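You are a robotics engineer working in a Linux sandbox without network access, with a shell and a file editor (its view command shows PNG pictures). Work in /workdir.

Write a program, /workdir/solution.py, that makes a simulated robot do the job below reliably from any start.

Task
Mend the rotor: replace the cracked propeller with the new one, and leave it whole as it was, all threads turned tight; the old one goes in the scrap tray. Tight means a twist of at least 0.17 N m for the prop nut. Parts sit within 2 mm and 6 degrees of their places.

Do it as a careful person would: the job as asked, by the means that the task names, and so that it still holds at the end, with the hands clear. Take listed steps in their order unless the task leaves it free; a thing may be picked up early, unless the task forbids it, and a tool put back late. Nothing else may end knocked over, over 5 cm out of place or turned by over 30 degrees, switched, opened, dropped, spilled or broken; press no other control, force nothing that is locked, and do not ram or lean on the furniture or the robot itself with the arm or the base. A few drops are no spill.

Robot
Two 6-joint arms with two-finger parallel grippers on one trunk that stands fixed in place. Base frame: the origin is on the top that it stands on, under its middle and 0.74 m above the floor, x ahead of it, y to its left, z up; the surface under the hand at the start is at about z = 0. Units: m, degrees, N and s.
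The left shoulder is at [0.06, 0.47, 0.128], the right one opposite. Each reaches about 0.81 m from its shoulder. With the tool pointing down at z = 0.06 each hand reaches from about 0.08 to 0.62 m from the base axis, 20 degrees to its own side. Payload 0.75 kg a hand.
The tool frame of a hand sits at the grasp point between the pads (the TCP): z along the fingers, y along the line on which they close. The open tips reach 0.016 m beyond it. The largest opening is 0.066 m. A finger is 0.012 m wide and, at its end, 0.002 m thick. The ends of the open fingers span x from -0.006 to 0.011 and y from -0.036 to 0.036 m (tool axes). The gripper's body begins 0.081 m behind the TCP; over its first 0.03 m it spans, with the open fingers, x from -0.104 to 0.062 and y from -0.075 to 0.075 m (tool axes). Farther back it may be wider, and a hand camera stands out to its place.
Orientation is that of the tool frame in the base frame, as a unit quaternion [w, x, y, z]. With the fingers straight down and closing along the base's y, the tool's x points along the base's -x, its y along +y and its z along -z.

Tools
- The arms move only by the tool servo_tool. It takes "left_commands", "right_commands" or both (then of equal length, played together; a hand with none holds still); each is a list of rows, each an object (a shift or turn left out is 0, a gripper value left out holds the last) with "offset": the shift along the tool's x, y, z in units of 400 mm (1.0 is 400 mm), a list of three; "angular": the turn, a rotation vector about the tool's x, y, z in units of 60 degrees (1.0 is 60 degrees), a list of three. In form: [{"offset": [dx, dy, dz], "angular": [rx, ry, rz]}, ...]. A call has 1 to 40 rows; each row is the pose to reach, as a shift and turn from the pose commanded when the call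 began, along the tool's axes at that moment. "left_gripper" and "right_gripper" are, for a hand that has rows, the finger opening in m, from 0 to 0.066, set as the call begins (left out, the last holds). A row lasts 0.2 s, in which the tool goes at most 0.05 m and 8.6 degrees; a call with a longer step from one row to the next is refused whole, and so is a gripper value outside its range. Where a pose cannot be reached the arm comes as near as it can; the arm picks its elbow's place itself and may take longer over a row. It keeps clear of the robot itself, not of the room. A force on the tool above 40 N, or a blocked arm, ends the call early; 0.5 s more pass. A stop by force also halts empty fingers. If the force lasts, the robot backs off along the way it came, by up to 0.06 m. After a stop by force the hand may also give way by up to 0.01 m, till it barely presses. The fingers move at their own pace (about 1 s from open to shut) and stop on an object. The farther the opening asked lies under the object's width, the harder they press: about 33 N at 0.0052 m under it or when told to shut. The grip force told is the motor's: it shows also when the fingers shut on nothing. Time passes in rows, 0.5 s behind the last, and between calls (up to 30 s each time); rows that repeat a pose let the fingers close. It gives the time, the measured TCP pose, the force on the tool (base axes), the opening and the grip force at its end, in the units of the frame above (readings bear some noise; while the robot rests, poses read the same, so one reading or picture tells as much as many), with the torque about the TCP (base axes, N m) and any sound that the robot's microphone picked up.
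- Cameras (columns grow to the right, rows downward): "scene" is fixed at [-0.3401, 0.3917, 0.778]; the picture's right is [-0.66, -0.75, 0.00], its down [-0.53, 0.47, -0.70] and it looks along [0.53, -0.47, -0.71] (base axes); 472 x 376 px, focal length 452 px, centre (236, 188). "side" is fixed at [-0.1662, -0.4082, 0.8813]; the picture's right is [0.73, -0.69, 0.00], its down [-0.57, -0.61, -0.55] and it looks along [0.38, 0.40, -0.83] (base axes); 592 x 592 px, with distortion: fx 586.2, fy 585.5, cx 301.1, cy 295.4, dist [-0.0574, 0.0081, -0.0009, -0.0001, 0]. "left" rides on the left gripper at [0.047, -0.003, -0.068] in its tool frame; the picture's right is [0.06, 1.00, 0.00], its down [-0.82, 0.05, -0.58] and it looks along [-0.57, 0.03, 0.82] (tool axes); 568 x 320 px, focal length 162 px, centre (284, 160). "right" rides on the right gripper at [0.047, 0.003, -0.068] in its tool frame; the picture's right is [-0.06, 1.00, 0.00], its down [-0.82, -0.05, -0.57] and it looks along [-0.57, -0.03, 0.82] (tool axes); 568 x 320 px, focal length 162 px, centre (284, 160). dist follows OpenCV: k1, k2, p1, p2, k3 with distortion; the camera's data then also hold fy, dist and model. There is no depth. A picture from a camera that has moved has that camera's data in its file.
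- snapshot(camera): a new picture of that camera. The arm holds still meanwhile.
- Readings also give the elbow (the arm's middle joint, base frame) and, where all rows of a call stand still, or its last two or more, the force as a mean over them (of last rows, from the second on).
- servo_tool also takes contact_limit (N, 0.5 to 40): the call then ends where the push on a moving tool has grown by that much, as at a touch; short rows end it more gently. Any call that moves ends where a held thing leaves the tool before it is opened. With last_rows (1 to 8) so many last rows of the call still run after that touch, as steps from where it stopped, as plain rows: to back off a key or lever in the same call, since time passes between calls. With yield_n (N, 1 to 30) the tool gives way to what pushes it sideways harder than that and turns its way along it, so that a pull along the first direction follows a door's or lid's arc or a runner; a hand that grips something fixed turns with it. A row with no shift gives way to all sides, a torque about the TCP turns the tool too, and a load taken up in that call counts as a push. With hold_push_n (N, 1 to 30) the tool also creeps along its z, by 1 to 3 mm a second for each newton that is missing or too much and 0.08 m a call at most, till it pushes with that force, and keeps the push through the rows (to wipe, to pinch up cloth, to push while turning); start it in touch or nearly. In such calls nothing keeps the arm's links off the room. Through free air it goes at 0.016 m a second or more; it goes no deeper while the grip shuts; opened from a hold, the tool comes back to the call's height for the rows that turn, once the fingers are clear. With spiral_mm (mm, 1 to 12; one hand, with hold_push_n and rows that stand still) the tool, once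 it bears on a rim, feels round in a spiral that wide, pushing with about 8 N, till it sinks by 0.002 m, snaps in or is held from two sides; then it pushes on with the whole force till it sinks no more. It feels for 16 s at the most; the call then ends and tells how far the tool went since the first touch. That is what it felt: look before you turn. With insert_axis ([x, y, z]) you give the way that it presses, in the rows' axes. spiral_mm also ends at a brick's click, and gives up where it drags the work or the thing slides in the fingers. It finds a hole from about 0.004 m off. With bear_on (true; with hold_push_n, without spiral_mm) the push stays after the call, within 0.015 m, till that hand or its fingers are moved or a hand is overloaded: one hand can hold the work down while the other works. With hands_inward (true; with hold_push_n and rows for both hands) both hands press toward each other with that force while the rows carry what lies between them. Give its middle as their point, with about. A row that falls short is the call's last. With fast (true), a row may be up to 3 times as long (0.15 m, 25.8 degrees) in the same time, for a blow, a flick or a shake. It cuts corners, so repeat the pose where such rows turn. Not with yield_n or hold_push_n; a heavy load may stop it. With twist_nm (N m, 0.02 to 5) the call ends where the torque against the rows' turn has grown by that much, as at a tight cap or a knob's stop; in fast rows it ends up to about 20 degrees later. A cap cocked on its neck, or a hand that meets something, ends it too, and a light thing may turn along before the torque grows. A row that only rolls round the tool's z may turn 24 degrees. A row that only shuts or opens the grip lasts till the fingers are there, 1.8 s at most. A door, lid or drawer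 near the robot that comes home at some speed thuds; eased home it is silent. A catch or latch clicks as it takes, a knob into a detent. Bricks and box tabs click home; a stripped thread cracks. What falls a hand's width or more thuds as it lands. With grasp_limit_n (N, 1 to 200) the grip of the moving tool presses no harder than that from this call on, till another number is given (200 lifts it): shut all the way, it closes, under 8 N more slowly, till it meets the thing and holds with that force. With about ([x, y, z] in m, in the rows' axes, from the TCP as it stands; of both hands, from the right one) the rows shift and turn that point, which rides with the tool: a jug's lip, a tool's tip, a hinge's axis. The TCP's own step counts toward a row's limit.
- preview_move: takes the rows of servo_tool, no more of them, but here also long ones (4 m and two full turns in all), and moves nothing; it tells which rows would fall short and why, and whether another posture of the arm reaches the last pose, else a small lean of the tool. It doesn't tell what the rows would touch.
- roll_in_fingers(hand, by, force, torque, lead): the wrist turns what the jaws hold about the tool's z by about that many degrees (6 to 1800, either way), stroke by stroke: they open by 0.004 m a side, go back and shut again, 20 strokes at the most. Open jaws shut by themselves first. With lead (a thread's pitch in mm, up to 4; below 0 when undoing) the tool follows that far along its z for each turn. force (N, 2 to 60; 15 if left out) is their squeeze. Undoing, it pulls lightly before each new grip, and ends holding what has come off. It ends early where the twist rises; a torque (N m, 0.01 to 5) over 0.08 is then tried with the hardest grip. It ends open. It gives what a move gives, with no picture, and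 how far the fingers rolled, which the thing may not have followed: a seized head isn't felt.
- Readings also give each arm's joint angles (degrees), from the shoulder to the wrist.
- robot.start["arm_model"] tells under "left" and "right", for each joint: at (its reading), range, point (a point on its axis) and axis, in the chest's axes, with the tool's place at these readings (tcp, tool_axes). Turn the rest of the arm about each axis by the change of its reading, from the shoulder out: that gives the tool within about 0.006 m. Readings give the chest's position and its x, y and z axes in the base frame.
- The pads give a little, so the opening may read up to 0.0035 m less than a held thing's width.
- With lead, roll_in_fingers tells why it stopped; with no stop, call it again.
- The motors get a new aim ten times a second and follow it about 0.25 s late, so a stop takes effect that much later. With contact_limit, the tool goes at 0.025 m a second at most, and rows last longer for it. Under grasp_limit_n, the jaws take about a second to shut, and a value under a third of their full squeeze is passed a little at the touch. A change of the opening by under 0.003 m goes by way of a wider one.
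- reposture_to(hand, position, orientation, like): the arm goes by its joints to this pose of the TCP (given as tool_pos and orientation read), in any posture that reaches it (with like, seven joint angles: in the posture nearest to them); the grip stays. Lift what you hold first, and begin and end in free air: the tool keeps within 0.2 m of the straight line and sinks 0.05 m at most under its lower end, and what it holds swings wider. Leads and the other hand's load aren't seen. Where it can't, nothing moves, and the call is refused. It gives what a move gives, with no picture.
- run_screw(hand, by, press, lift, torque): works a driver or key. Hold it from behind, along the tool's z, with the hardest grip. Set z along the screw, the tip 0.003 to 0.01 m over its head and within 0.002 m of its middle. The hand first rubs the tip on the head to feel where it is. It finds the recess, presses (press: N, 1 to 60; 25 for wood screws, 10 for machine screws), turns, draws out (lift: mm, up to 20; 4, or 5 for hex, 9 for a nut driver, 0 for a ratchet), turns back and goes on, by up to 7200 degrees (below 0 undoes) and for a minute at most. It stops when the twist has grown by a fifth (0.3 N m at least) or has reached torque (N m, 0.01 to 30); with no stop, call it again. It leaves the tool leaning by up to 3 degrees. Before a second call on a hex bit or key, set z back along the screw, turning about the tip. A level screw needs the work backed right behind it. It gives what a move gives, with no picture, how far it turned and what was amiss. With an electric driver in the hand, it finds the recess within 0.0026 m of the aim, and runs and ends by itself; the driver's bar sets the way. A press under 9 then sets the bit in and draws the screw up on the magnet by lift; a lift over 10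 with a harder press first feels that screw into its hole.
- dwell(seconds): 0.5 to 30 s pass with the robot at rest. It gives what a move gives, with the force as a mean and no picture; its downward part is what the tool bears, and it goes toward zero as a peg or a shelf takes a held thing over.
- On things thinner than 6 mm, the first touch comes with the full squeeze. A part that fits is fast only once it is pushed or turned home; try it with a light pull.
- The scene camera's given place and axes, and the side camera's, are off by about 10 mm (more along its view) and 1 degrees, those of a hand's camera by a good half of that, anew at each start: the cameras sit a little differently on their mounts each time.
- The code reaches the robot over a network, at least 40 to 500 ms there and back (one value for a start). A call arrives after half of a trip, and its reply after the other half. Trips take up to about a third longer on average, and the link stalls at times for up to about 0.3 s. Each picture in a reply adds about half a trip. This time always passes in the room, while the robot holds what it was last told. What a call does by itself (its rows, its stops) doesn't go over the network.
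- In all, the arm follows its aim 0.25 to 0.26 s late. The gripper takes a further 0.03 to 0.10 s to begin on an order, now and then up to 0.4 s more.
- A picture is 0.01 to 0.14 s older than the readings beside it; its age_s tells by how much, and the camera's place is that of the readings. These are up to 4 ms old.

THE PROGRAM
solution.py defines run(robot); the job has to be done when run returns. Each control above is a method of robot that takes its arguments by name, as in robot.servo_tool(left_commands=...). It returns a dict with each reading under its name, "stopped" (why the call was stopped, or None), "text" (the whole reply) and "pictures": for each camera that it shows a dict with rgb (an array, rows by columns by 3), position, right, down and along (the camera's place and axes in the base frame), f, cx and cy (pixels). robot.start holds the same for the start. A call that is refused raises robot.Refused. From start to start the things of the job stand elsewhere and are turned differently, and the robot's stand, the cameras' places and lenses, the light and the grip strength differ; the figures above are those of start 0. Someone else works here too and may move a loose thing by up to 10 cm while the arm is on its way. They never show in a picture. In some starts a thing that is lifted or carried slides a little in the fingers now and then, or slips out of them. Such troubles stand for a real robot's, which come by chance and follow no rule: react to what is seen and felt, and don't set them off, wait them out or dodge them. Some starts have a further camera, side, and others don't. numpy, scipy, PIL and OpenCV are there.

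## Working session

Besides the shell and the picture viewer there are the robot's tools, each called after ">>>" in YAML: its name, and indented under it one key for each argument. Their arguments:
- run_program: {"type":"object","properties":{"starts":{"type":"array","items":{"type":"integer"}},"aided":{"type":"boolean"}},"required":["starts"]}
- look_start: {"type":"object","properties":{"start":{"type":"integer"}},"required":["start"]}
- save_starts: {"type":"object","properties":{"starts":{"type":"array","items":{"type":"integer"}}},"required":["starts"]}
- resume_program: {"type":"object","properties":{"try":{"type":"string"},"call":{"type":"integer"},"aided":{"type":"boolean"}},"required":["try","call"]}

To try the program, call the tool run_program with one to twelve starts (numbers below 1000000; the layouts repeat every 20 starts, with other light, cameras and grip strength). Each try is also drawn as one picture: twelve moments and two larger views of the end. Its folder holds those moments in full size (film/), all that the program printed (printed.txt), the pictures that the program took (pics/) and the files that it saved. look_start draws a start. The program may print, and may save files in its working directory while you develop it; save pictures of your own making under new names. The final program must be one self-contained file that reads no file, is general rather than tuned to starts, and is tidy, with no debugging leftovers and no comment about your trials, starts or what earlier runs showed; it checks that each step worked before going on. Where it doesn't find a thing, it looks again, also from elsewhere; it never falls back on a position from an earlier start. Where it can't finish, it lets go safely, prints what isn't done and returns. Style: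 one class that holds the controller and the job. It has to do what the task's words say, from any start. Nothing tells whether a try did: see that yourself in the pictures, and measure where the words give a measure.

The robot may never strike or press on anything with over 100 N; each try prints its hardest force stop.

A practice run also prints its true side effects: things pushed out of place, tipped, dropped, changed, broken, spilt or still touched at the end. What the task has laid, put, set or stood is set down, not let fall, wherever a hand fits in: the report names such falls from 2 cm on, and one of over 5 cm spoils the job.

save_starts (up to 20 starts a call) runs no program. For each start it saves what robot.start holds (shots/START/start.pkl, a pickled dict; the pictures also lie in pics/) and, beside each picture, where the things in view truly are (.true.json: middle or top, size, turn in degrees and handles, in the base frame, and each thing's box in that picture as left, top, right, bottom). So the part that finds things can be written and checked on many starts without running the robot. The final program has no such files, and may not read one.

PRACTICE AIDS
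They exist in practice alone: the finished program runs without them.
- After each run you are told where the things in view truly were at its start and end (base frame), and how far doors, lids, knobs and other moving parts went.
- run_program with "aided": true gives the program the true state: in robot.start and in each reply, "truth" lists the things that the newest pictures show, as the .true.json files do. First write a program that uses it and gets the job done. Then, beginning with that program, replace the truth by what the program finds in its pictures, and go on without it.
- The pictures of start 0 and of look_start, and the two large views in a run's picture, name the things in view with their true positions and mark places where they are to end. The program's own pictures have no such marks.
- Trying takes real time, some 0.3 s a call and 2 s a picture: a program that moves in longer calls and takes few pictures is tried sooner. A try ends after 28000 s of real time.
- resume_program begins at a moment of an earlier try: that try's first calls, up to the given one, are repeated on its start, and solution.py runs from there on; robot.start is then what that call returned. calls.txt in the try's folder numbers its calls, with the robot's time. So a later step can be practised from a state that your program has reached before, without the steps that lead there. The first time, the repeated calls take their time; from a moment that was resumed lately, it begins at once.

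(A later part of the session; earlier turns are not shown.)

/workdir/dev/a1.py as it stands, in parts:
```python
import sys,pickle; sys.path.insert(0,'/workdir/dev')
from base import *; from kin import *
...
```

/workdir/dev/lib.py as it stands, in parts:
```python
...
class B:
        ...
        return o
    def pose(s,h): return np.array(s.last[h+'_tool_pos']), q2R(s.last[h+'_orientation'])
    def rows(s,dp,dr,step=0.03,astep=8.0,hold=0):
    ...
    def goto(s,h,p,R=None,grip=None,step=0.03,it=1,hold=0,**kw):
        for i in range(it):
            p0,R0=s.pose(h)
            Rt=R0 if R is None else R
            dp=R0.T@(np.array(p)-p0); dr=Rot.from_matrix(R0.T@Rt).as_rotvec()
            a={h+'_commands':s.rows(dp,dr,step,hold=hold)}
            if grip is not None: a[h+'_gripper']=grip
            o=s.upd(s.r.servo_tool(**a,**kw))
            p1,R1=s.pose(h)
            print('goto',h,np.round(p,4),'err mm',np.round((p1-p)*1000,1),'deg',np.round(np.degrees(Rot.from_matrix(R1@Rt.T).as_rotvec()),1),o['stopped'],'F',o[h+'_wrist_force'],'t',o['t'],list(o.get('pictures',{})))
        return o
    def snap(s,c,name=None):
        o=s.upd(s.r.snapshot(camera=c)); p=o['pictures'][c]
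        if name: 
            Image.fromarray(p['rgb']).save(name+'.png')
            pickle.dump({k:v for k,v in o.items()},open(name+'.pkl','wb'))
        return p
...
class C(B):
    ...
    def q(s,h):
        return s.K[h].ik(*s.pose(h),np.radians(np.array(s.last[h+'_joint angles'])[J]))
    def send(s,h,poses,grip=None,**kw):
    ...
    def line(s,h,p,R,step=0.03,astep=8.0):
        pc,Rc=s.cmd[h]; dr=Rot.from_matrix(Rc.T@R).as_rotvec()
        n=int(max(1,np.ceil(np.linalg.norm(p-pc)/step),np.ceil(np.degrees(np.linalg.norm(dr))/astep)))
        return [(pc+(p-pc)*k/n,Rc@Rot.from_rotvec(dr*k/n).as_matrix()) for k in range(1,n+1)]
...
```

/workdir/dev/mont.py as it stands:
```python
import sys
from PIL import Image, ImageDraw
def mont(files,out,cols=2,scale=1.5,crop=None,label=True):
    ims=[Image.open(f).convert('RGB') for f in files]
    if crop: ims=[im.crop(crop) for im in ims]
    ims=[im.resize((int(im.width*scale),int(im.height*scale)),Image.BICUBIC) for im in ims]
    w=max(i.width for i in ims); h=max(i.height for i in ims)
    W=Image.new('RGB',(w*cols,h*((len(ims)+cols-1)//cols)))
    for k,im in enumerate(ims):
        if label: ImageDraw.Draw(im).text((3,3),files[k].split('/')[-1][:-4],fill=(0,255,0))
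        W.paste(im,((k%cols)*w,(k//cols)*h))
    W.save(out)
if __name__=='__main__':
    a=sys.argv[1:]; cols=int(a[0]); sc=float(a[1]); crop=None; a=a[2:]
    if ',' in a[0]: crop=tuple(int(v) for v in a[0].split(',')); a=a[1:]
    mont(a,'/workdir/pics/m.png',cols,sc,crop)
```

View /workdir/pics/m.png

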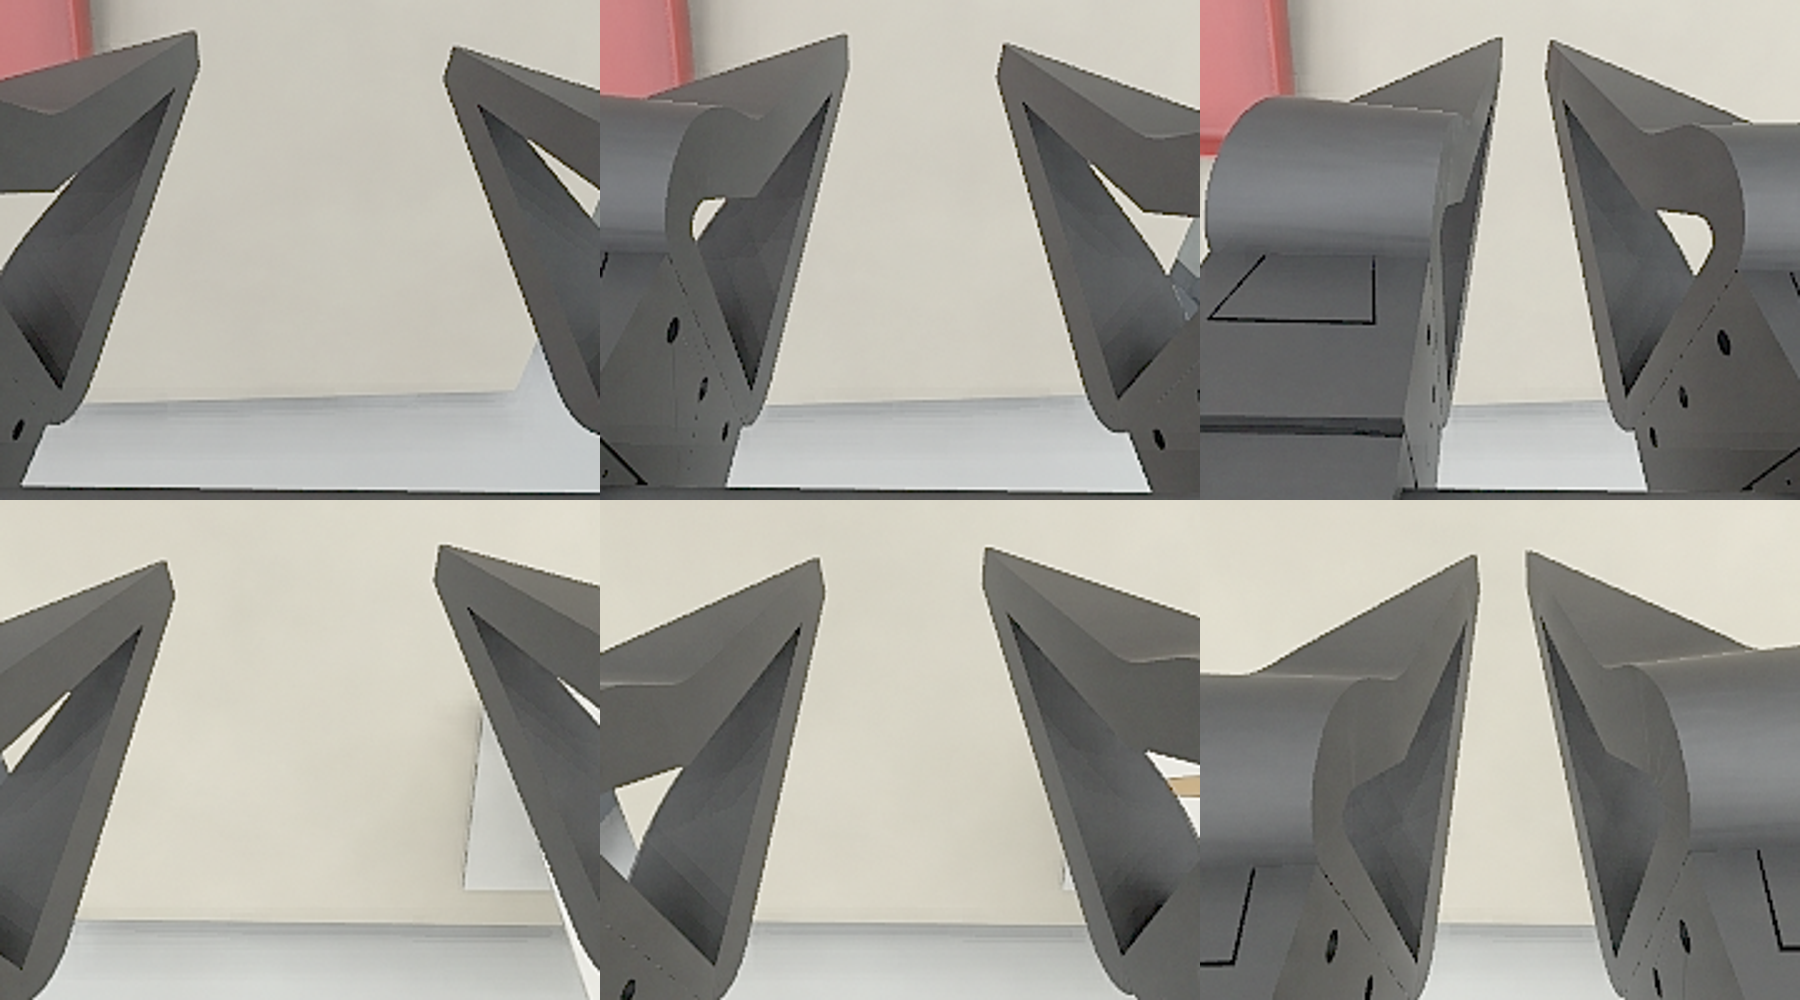

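```bash
cd /workdir/runs; python3 ../dev/mont.py 4 3.2 214,10,354,170 008_start0/right_v1.png 008_start1/right_v2.png 008_start3/right_v3.png 008_start6/left_v1.png 008_start8/left_v5.png 008_start9/left_v6.png 008_start15/right_v0.png 008_start16/right_v5.png
```

```text
(no output)
```

View /workdir/pics/m.png

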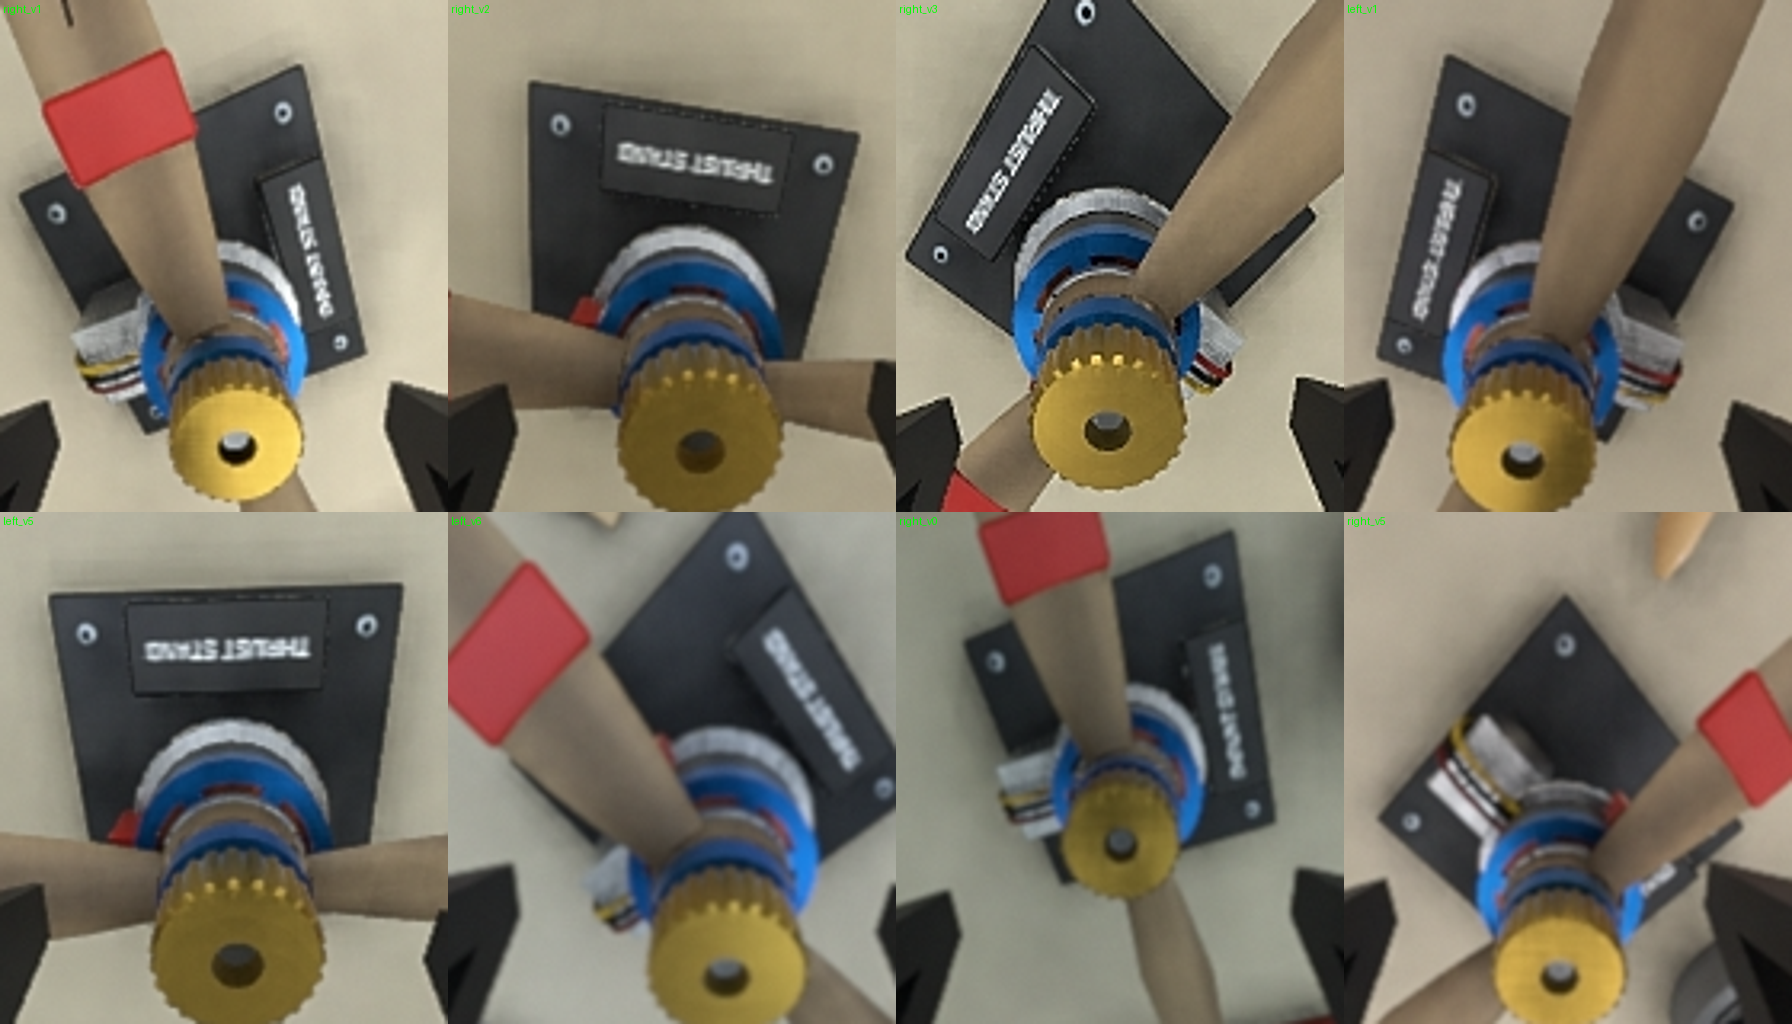

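```bash
cd /workdir; cat > dev/vis.py <<'EOF'
import numpy as np, cv2, pickle
from types import SimpleNamespace as NS
from scipy.spatial.transform import Rotation as Rot
MM=1e-3
def frame(p=(0,0,0),R=None):
    T=np.eye(4); T[:3,3]=p
    if R is not None: T[:3,:3]=R
    return T
def inv(T): return frame(-T[:3,:3].T@T[:3,3],T[:3,:3].T)
def apply(T,P): return np.asarray(P)@T[:3,:3].T+T[:3,3]
def twist(x): return frame(x[:3],Rot.from_rotvec(x[3:]).as_matrix())
def untwist(T): return np.r_[T[:3,3],Rot.from_matrix(T[:3,:3]).as_rotvec()]
def ring(r,z,x=0,y=0,n=40):
    a=np.arange(n)*2*np.pi/n
    return np.c_[x+r*np.cos(a),y+r*np.sin(a),np.full(n,z)]*MM
def cyl(r,z0,z1,**k): return np.vstack([ring(r,z0,**k),ring(r,z1,**k)])
def box(x0,x1,y0,y1,z0,z1): return np.array([[x,y,z] for x in (x0,x1) for y in (y0,y1) for z in (z0,z1)])*MM
def view(pic):
    R=Rot.from_matrix(np.c_[pic['right'],pic['down'],pic['along']]).as_matrix()
    return NS(img=pic['rgb'].astype(np.float32),f=pic['f'],c=np.array([pic['cx']-0.5,pic['cy']-0.5]),T=frame(pic['position'],R))
def project(v,P): return P[...,:2]/np.maximum(P[...,2:],1e-3)*v.f+v.c
def sample(img,uv):
    m=uv.astype(np.float32).reshape(-1,uv.shape[-2],2)
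    return cv2.remap(img,m,None,cv2.INTER_LINEAR,borderMode=cv2.BORDER_REPLICATE).reshape(uv.shape[:-1]+img.shape[2:])
CUES={'dark':(-1/3,-1/3,-1/3),'light':(1/3,1/3,1/3),'blue':(-1,0,1),'warm':(1.5,0.5,-2),'red':(1,-1,0)}
def edges(v,uv,nrm,cue,reach):
    s=np.arange(-reach-2,reach+2.01,0.5)
    prof=sample(v.img,uv[:,None]+s[None,:,None]*nrm[:,None])
    grad=np.linalg.norm(prof[:,2:]-prof[:,:-2],axis=2)[:,2:-2]
    score=(np.log(prof+12)*cue[:,None]).sum(2)
    gate=np.clip((score[:,:-8]+score[:,1:-7]-score[:,8:]-score[:,7:-1])/2/0.25,0,1)
    g=grad[:,1:-1]; s=s[4:-4]
    peak=(g>=grad[:,:-2])&(g>=grad[:,2:])
    w=np.sqrt(g)*gate*peak*np.exp(-0.5*(s/reach)**2)
    k=w.argmax(1); i=np.arange(len(k))
    a,b,c=grad[i,k],grad[i,k+1],grad[i,k+2]
    off=s[k]+0.25*(a-c)/np.minimum(a-2*b+c,-1e-3)
    return off,np.where(w[i,k]>0,gate[i,k]*np.clip(b/15,0,1),0)
def outline(v,T,bodies,mask=None,gap=1.5):
    """bodies front to back: (verts,cue or None,weight,hides)"""
    H,W=v.img.shape[:2]
    mask=np.zeros((H,W),np.uint8) if mask is None else mask.copy()
    out=[]
    for bi,(V,cue,wt,hide) in enumerate(bodies):
        C=apply(T,V)
        if C[:,2].min()<0.01: 
            keep=C[:,2]>0.01
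            if keep.sum()<3 or cue: continue
            C=C[keep]
        uv=project(v,C); h=cv2.convexHull(uv.astype(np.float32),returnPoints=False)[:,0]
        if cue:
            a,b=h,np.roll(h,-1); d=uv[b]-uv[a]; L=np.linalg.norm(d,axis=1); cum=np.r_[0,np.cumsum(L)]
            at=np.linspace(0,cum[-1],int(np.clip(cum[-1]/gap,12,400)),endpoint=False)+0.01
            k=np.searchsorted(cum,at)-1; t=(at-cum[k])/L[k]
            p=uv[a[k]]+t[:,None]*d[k]; n=np.c_[d[k,1],-d[k,0]]/L[k,None]
            t=t*C[a[k],2]/(t*C[a[k],2]+(1-t)*C[b[k],2])
            ok=(p[:,0]>3)&(p[:,0]<W-4)&(p[:,1]>3)&(p[:,1]<H-4)
            ok[ok]=mask[np.rint(p[ok,1]).astype(int),np.rint(p[ok,0]).astype(int)]==0
            m=ok.sum()
            out.append((np.full(m,bi),a[k][ok],b[k][ok],t[ok],(V[a[k]]*(1-t[:,None])+V[b[k]]*t[:,None])[ok],n[ok],np.tile(CUES[cue],(m,1)),np.full(m,wt)))
        if hide:
            poly=np.rint(np.clip(uv[h],-2000,2000)).astype(np.int32)
            cv2.fillConvexPoly(mask,poly,1); cv2.polylines(mask,[poly],True,1,hide)
    return NS(**{k:np.concatenate([o[i] for o in out]) for i,k in enumerate(('body','a','b','t','P','n','cue','wt'))})
def jac(v,T,P,n):
    C=apply(T,P); g=np.c_[n,-(n*C[:,:2]).sum(1)/C[:,2]]*v.f/C[:,2:]
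    g=g@T[:3,:3]
    return np.c_[g,np.cross(P,g)]
def fit(v,T,bodies,sig,reaches=(6,4,2.5,2,2),mask=None,T0=None,pts=None):
    T0=T if T0 is None else T0; info=np.diag(1/np.asarray(sig,float)**2)
    for reach in reaches:
        o=pts(T) if pts else outline(v,T,bodies,mask); uv=project(v,apply(T,o.P))
        off,q=edges(v,uv,o.n,o.cue,reach); o.uv=uv+off[:,None]*o.n
        for it in range(4):
            r=((o.uv-project(v,apply(T,o.P)))*o.n).sum(1)
            sc=max(0.35,reach*0.45*0.6**it)
            w=q*o.wt/(1+(r/sc)**2)**2/0.6**2
            Jm=jac(v,T,o.P,o.n); Hs=Jm.T@(Jm*w[:,None])+info
            T=T@twist(np.linalg.solve(Hs,Jm.T@(w*r)-info@untwist(inv(T0)@T)))
    o.r=((o.uv-project(v,apply(T,o.P)))*o.n).sum(1); o.w=w; o.q=q; o.T=T; o.H=Hs
    o.good=q*(np.abs(o.r)<0.8)
    return o
def draw(v,o,scale=4,crop=None):
    im=cv2.resize(np.clip(v.img,0,255).astype(np.uint8),None,fx=scale,fy=scale,interpolation=cv2.INTER_CUBIC)
    for oo in (o if isinstance(o,list) else [o]):
        uv=project(v,apply(oo.T,oo.P))
        for p,g in zip(uv,oo.good): cv2.circle(im,tuple(np.rint((p+0.5)*scale-0.5).astype(int)),1,(0,255,0) if g>0.3 else (255,0,255),-1)
    if crop: im=im[crop[1]*scale:crop[3]*scale,crop[0]*scale:crop[2]*scale]
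    return im
def sheet(ims,cols,out='/workdir/pics/m.png'):
    h=max(i.shape[0] for i in ims); w=max(i.shape[1] for i in ims)
    S=np.zeros((h*((len(ims)+cols-1)//cols),w*cols,3),np.uint8)
    for k,i in enumerate(ims): S[k//cols*h:k//cols*h+i.shape[0],k%cols*w:k%cols*w+i.shape[1]]=i
    cv2.imwrite(out,S[...,::-1])
def q2R(q): return Rot.from_quat([q[1],q[2],q[3],q[0]]).as_matrix()
def load(f,h=None):
    o=pickle.load(open(f,'rb')); h=h or list(o['pictures'])[0]; v=view(o['pictures'][h]); v.o=o; v.h=h
    if h in ('left','right'):
        v.tool=frame(o[h+'_tool_pos'],q2R(o[h+'_orientation'])); v.opening=o[h+'_opening']; v.q=np.array(o[h+'_joint angles'])
    return v
EOF
cat > dev/fingers.py <<'EOF'
import sys; sys.path.insert(0,'/workdir/dev')
from vis import *
np.set_printoptions(precision=2,suppress=True,linewidth=200)
def nominal(h):
    s=1 if h=='left' else -1
    R=Rot.from_matrix(np.c_[[0.06*s,0.998,0],[-0.817,0.049*s,-0.575],[-0.574,0.0345*s,0.818]]).as_matrix()
    return frame([0.047,-0.003*s,-0.0683],R)
# outer-back point, tip(+x), tip(-x), far inner point   (x, y beyond pad, z) mm
F0=np.array([[9.5,7.,-4],[6,1,16],[-6,0,16],[-15,0,-30.]])
def fpts(F,w,T,v):
    P=[];N=[];idx=[]
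    for sg in (-1,1):
        V=(F+[0,w*500,0])*[1,sg,1]*MM; uv=project(v,apply(T,V))
        for k,t in ((0,np.linspace(0,0.85,14)),(1,np.linspace(0.25,0.8,6)),(2,np.linspace(0.06,1,24))):
            d=uv[k+1]-uv[k]; n=np.array([d[1],-d[0]])/np.linalg.norm(d)*(-sg)
            P.append(V[k]+t[:,None]*(V[k+1]-V[k])); N.append(np.tile(n,(len(t),1))); idx+= [(sg,k,tt) for tt in t]
    P=np.vstack(P)
    return NS(P=P,n=np.vstack(N),cue=np.tile(CUES['dark'],(len(P),1)),wt=np.ones(len(P)),idx=np.array(idx))
def coarse(v,F,w,T):
    o=fpts(F,w,T,v); g=np.log(cv2.GaussianBlur(v.img.mean(2),(0,0),1.0)+12)
    d=np.stack(np.meshgrid(*[np.arange(-9,9.1,1.0)*MM]*3),-1).reshape(-1,3)
    uv=project(v,apply(T,o.P[None]+d[:,None]))
    sc=np.clip(sample(g,uv+2*o.n)-sample(g,uv-2*o.n),0,0.8).mean(1)
    return T@frame(d[sc.argmax()]),sc.max()
if __name__=='__main__':
    sets=[]
    for s in (0,1,3,6,8,9,15,16):
        for h in ('left','right'):
            vs=[load(f'/workdir/runs/008_start{s}/{h}_cal{w}.pkl') for w in (66,40,12)]
            for v,w in zip(vs,(66,40,12)): v.w=w*MM
            T,sc=coarse(vs[1],F0,vs[1].w,inv(nominal(h))); sets.append([s,h,vs,T])
    print([ [v.opening for v in x[2]] for x in sets[:4]])
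    F=F0.copy(); free=[(0,0),(0,1),(1,0),(1,1),(1,2),(2,0),(2,1),(2,2),(3,0),(3,1)]
    fsig=np.array([5,5,0.3,1,0.1,0.3,0.5,0.1,5,1.])
    psig=np.r_[[3*MM]*3,[np.radians(0.4)]*3]
    for it,reach in enumerate((6,6,4,4,3,2,2,2,2,2)):
        n=len(sets); H=np.zeros((6*n+len(free),)*2); g=np.zeros(len(H)); allr=[]
        for i,(s,h,vs,T) in enumerate(sets):
            ix=np.r_[6*i:6*i+6,6*n:6*n+len(free)]
            for v in vs:
                o=fpts(F,v.w,T,v); uv=project(v,apply(T,o.P)); off,q=edges(v,uv,o.n,o.cue,reach)
                w=q/(1+(off/max(0.3,reach*0.3))**2)**2/0.5**2
                if v.w<0.02: w=w*(o.idx[:,1]>0)
                Jf=[]
                for a in free:
                    F2=F.copy(); F2[a]+=0.01; Jf.append(((project(v,apply(T,fpts(F2,v.w,T,v).P))-uv)*o.n).sum(1)/0.01)
                Jm=np.c_[jac(v,T,o.P,o.n),np.array(Jf).T]
                H[np.ix_(ix,ix)]+=Jm.T@(Jm*w[:,None]); g[ix]+=Jm.T@(w*off); allr.append(off[w>0.5])
            # prior in camera-centred coordinates
            N=nominal(h); e=untwist(inv(N)@inv(T)); A=np.array([(untwist(inv(N)@inv(T@twist(np.eye(6)[k]*1e-5)))-e)/1e-5 for k in range(6)]).T
            H[6*i:6*i+6,6*i:6*i+6]+=A.T@np.diag(psig**-2)@A; g[6*i:6*i+6]-=A.T@(e/psig**2)
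        H[6*n:,6*n:]+=np.diag(fsig**-2.); g[6*n:]-=np.array([F[a]-F0[a] for a in free])/fsig**2
        x=np.linalg.solve(H,g)
        for i in range(n): sets[i][3]=sets[i][3]@twist(x[6*i:6*i+6])
        for a,d in zip(free,x[6*n:]): F[a]+=d
        print(it,np.concatenate(allr).std(),len(np.concatenate(allr)))
    print(F)
    E=[]
    for s,h,vs,T in sets:
        e=untwist(inv(nominal(h))@inv(T)); E.append(np.r_[(inv(T)[:3,3]-nominal(h)[:3,3])*1000,np.degrees(e[3:])]); print(s,h,E[-1])
    print(np.mean(E,0),np.std(E,0))
    pickle.dump({(s,h):inv(T) for s,h,vs,T in sets},open('/workdir/dev/mounts.pkl','wb'))
    ims=[]
    for s,h,vs,T in sets[4:6]:
        for v in vs:
            o=fpts(F,v.w,T,v); o.T=T; off,q=edges(v,project(v,apply(T,o.P)),o.n,o.cue,2); o.good=q*(abs(off)<0.5); ims.append(draw(v,o,3,(194,110,374,260)))
    sheet(ims,3)
EOF
python3 dev/fingers.py
```

```text
Traceback (most recent call last):
  File "/workdir/dev/fingers.py", line 29, in <module>
    vs=[load(f'/workdir/runs/008_start{s}/{h}_cal{w}.pkl') for w in (66,40,12)]
        ~~~~^^^^^^^^^^^^^^^^^^^^^^^^^^^^^^^^^^^^^^^^^^^^^^
  File "/workdir/dev/vis.py", line 99, in load
    v.tool=frame(o[h+'_tool_pos'],q2R(o[h+'_orientation'])); v.opening=o[h+'_opening']; v.q=np.array(o[h+'_joint angles'])
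                 ~^^^^^^^^^^^^^^^
KeyError: 'left_tool_pos'
```

View /workdir/pics/m.png

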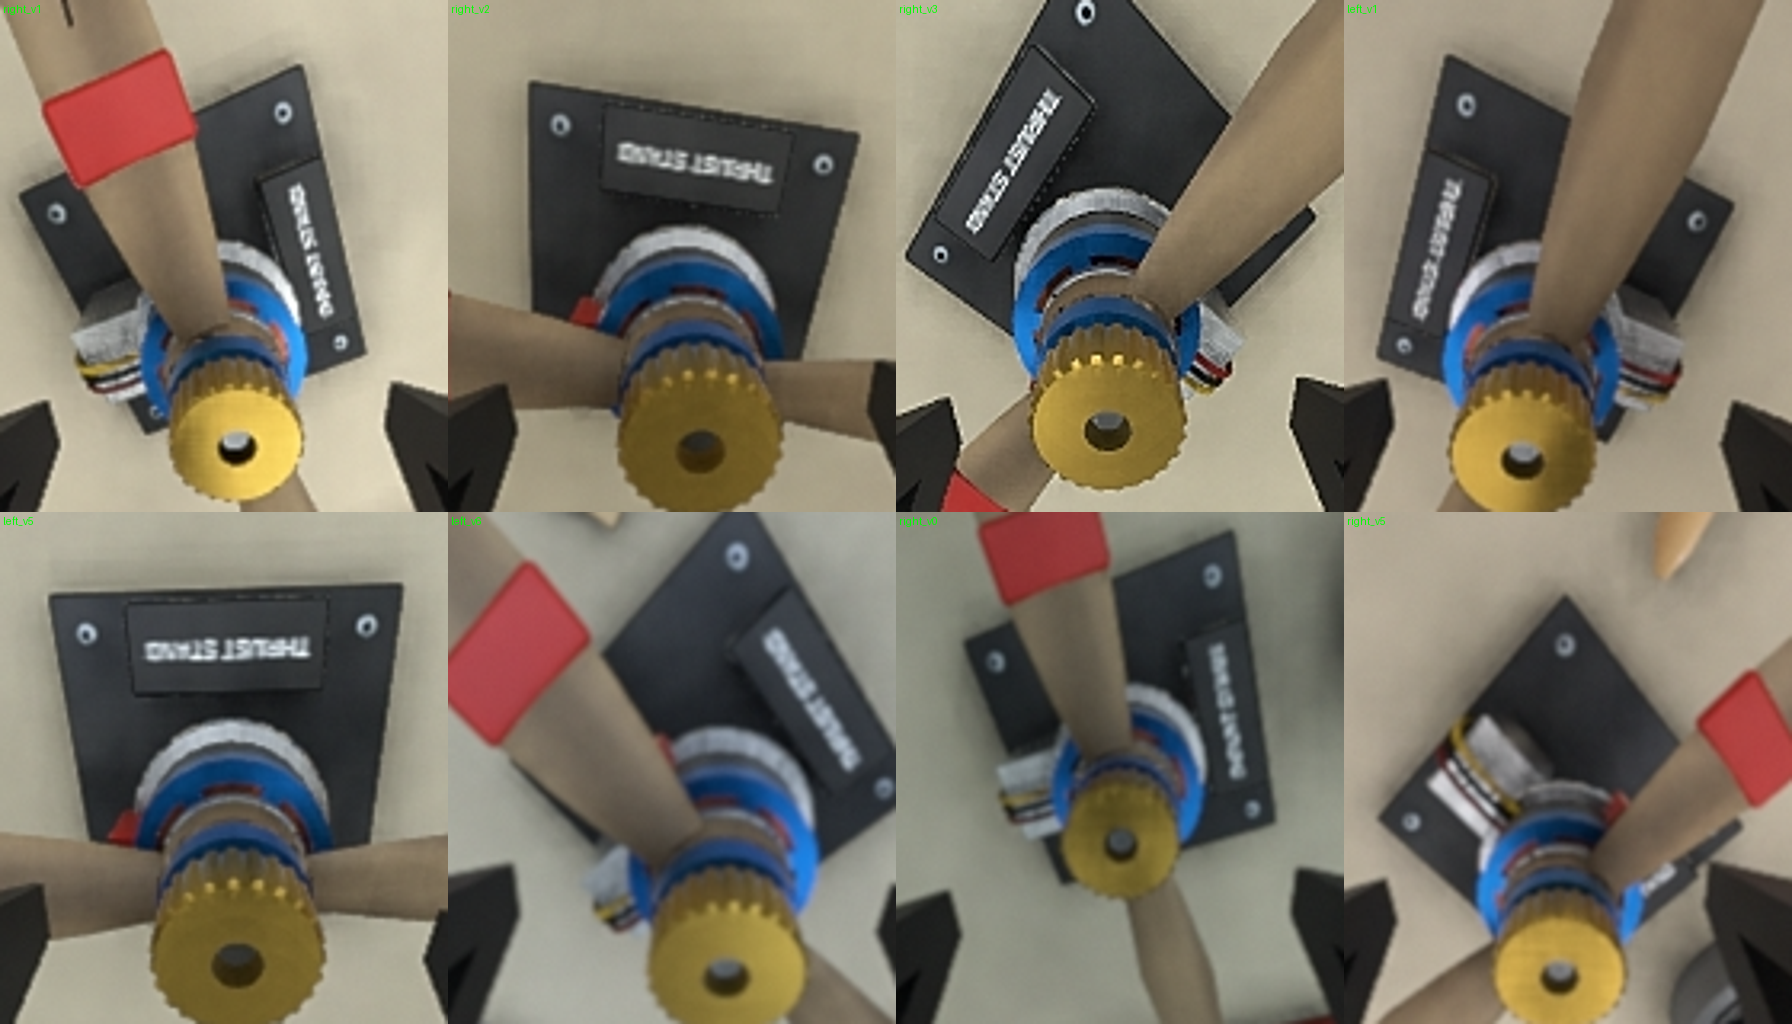

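```bash
cd /workdir; python3 - <<'EOF'
import pickle,sys
sys.path.insert(0,'dev')
o=pickle.load(open('runs/008_start0/left_cal66.pkl','rb')); print({k:v for k,v in o.items() if k not in('pictures','truth')})
s=open('dev/vis.py').read()
s=s.replace("""        v.tool=frame(o[h+'_tool_pos'],q2R(o[h+'_orientation'])); v.opening=o[h+'_opening']; v.q=np.array(o[h+'_joint angles'])
""","""        v.tool=v.T@inv(nominal(h)); v.opening=o.get(h+'_opening'); v.q=o.get(h+'_joint angles')
""")
s+='''
def nominal(h):
    s=1 if h=='left' else -1
    R=Rot.from_matrix(np.c_[[0.06*s,0.998,0],[-0.817,0.049*s,-0.575],[-0.574,0.0345*s,0.818]]).as_matrix()
    return frame([0.047,-0.003*s,-0.0683],R)
'''
open('dev/vis.py','w').write(s)
from vis import *
np.set_printoptions(precision=3,suppress=True,linewidth=200)
for h in ('left','right'):
    E=[]
    for i in range(20):
        v=load(f'shots/{i}/start.pkl',h); T=frame(v.o[h+'_tool_pos'],q2R(v.o[h+'_orientation'])); M=inv(T)@v.T
        E.append(np.r_[M[:3,3]*1000,np.degrees(untwist(inv(nominal(h))@M)[3:])])
    print(np.mean(E,0),np.std(E,0))
EOF
sed -i 's/pickle.dump({k:v for k,v in o.items()},open/pickle.dump({**s.last,**o},open/' dev/lib.py dev/base.py
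python3 dev/fingers.py
```

```text
{'stopped': None, 'text': 'taken', 'taken': ''}
[ 47.124  -2.921 -68.683  -0.014   0.026   0.022] [0.319 0.279 0.17  0.063 0.077 0.074]
[ 47.007   3.096 -67.819  -0.016  -0.007  -0.007] [0.964 0.76  0.809 0.061 0.065 0.067]
[[None, None, None], [None, None, None], [None, None, None], [None, None, None]]
0 1.2511151560155929 2267
1 0.6659288052345883 3770
2 0.19879319415233754 3772
3 0.1908800140340665 3771
4 0.18921432791313864 3772
5 0.18658205663366528 3771
6 0.18758246643809542 3770
7 0.18739571070197206 3770
8 0.18783614699313567 3769
9 0.18756065365798555 3771
[[  8.81  10.78  -4.  ]
 [  5.39   0.03  16.04]
 [ -4.94   0.01  16.01]
 [-21.57   4.65 -30.  ]]
0 left [-10.14  -4.71   6.97  -0.24   0.56  -0.08]
0 right [ 1.56  0.89 -7.1  -0.19  0.02 -0.07]
1 left [ 6.24 -0.53  2.25 -0.13  0.29 -0.11]
1 right [-4.54 -2.29 -2.25 -0.1  -0.76  0.18]
3 left [ -0.73  -7.2  -13.14  -0.19   0.46   0.11]
3 right [ 0.42 -0.5  -5.61 -0.33 -0.13  0.2 ]
6 left [ 1.38  1.16 -6.18 -0.41  0.22 -0.53]
6 right [-12.49  -0.4    8.2   -0.08  -0.58   0.11]
8 left [-6.71 -3.15  5.32  0.35  0.47 -0.35]
8 right [  0.68   5.44 -11.72  -0.11   0.01  -0.02]
9 left [-8.16 -5.04 -1.1   0.42  0.04  0.33]
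9 right [ 1.76  3.54  3.7  -0.23 -0.66 -0.33]
15 left [ 0.91  0.58  2.16 -0.22  0.17 -0.44]
15 right [-3.1  -0.57 -7.94 -0.1  -0.23  0.38]
16 left [-7.64  5.66 -5.72 -0.09  0.57 -0.21]
16 right [ -1.7    3.87 -14.69  -0.36   0.06  -0.33]
[-2.64 -0.2  -2.93 -0.13  0.03 -0.07] [4.99 3.59 6.97 0.22 0.41 0.27]
```

View /workdir/pics/m.png

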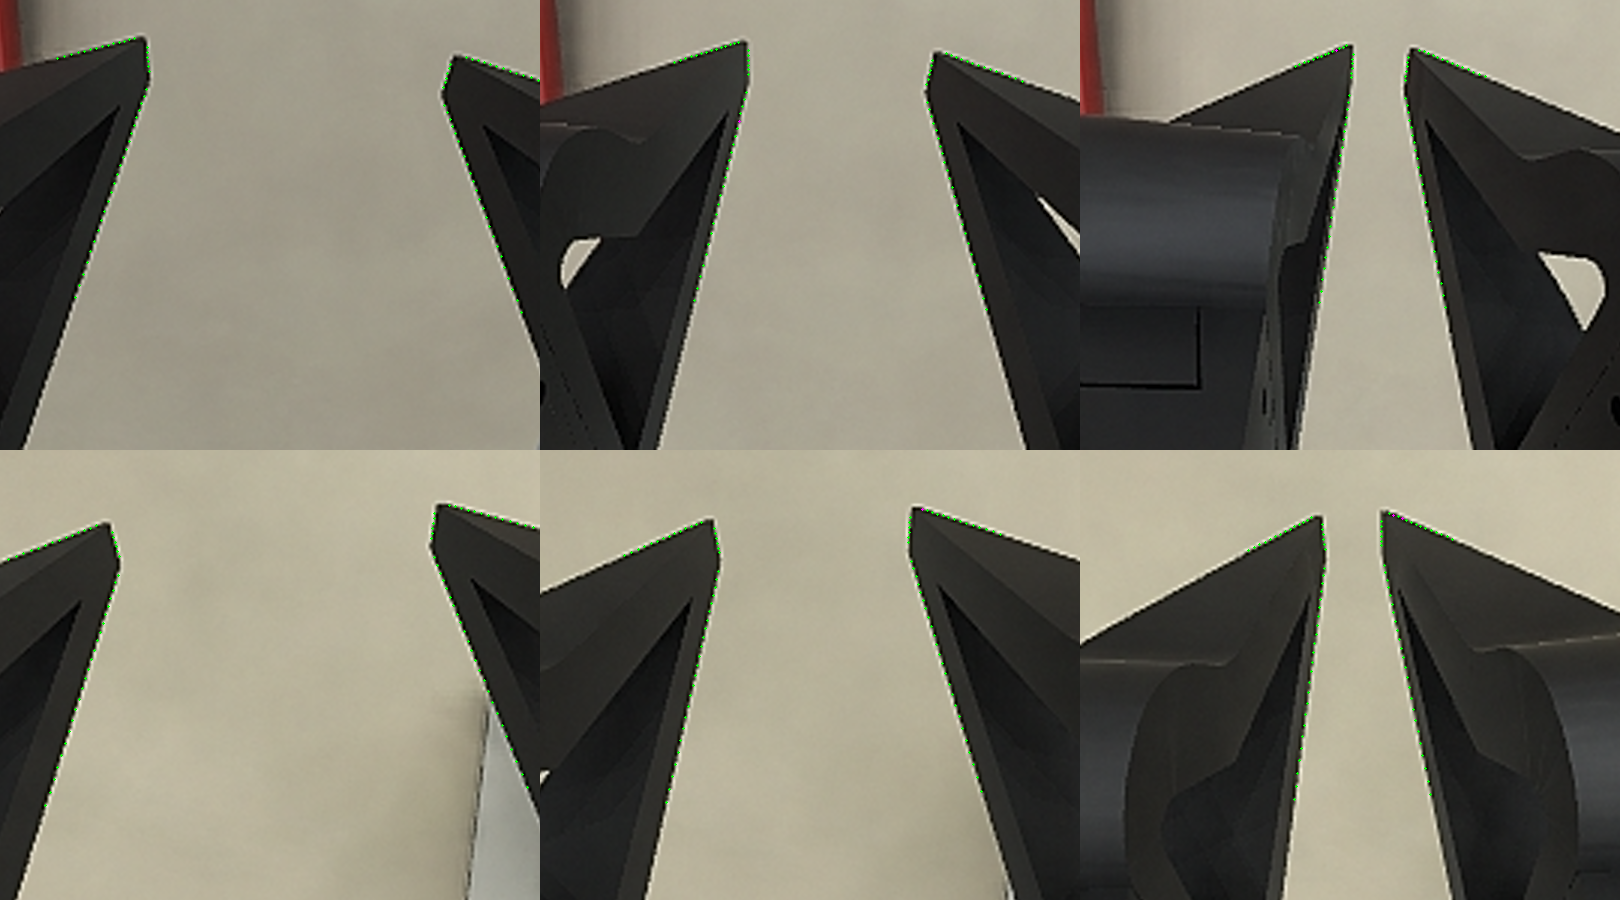

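```bash
cd /workdir; python3 - <<'EOF'
import sys; sys.path.insert(0,'dev')
from vis import *
M=pickle.load(open('dev/mounts.pkl','rb'))
ims=[]
for s,h,k,c in ((0,'right',0,(0.2,0.01)),(0,'left',0,(0.2,0.01)),(8,'right',2,(0.25,0.01)),(8,'left',6,(0.25,0.01))):
    v=load(f'runs/008_start{s}/{h}_v{k}.pkl'); T=v.tool@M[s,h]
    g=np.arange(-90,90,0.4)*MM; X,Y=np.meshgrid(g,g); P=np.stack([c[0]+X,c[1]-Y,X*0+0.008],-1)
    im=sample(v.img,project(v,apply(inv(T),P))).astype(np.uint8).copy()
    for t in range(-80,81,20):
        k=int((t+90)/0.4); cv2.line(im,(k,0),(k,449),(0,255,0) if t else (255,0,0),1); cv2.line(im,(0,k),(449,k),(0,255,0) if t else (255,0,0),1)
    ims.append(im)
sheet(ims,4)
from PIL import Image
a=Image.open('runs/003_start0/mot3.png').crop((235,110,335,280)).resize((500,850),Image.BICUBIC); b=Image.open('runs/003_start0/mot1.png').crop((240,100,340,270)).resize((500,850),Image.BICUBIC)
c=Image.open('runs/003_start0/mot2.png').crop((260,60,380,250)).resize((540,855),Image.BICUBIC)
W=Image.new('RGB',(1800,1300)); W.paste(Image.open('pics/m.png'),(0,0)); W.paste(a,(0,450)); W.paste(b,(500,450)); W.paste(c,(1000,450)); W.save('pics/m.png')
EOF
```

```text
(no output)
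```

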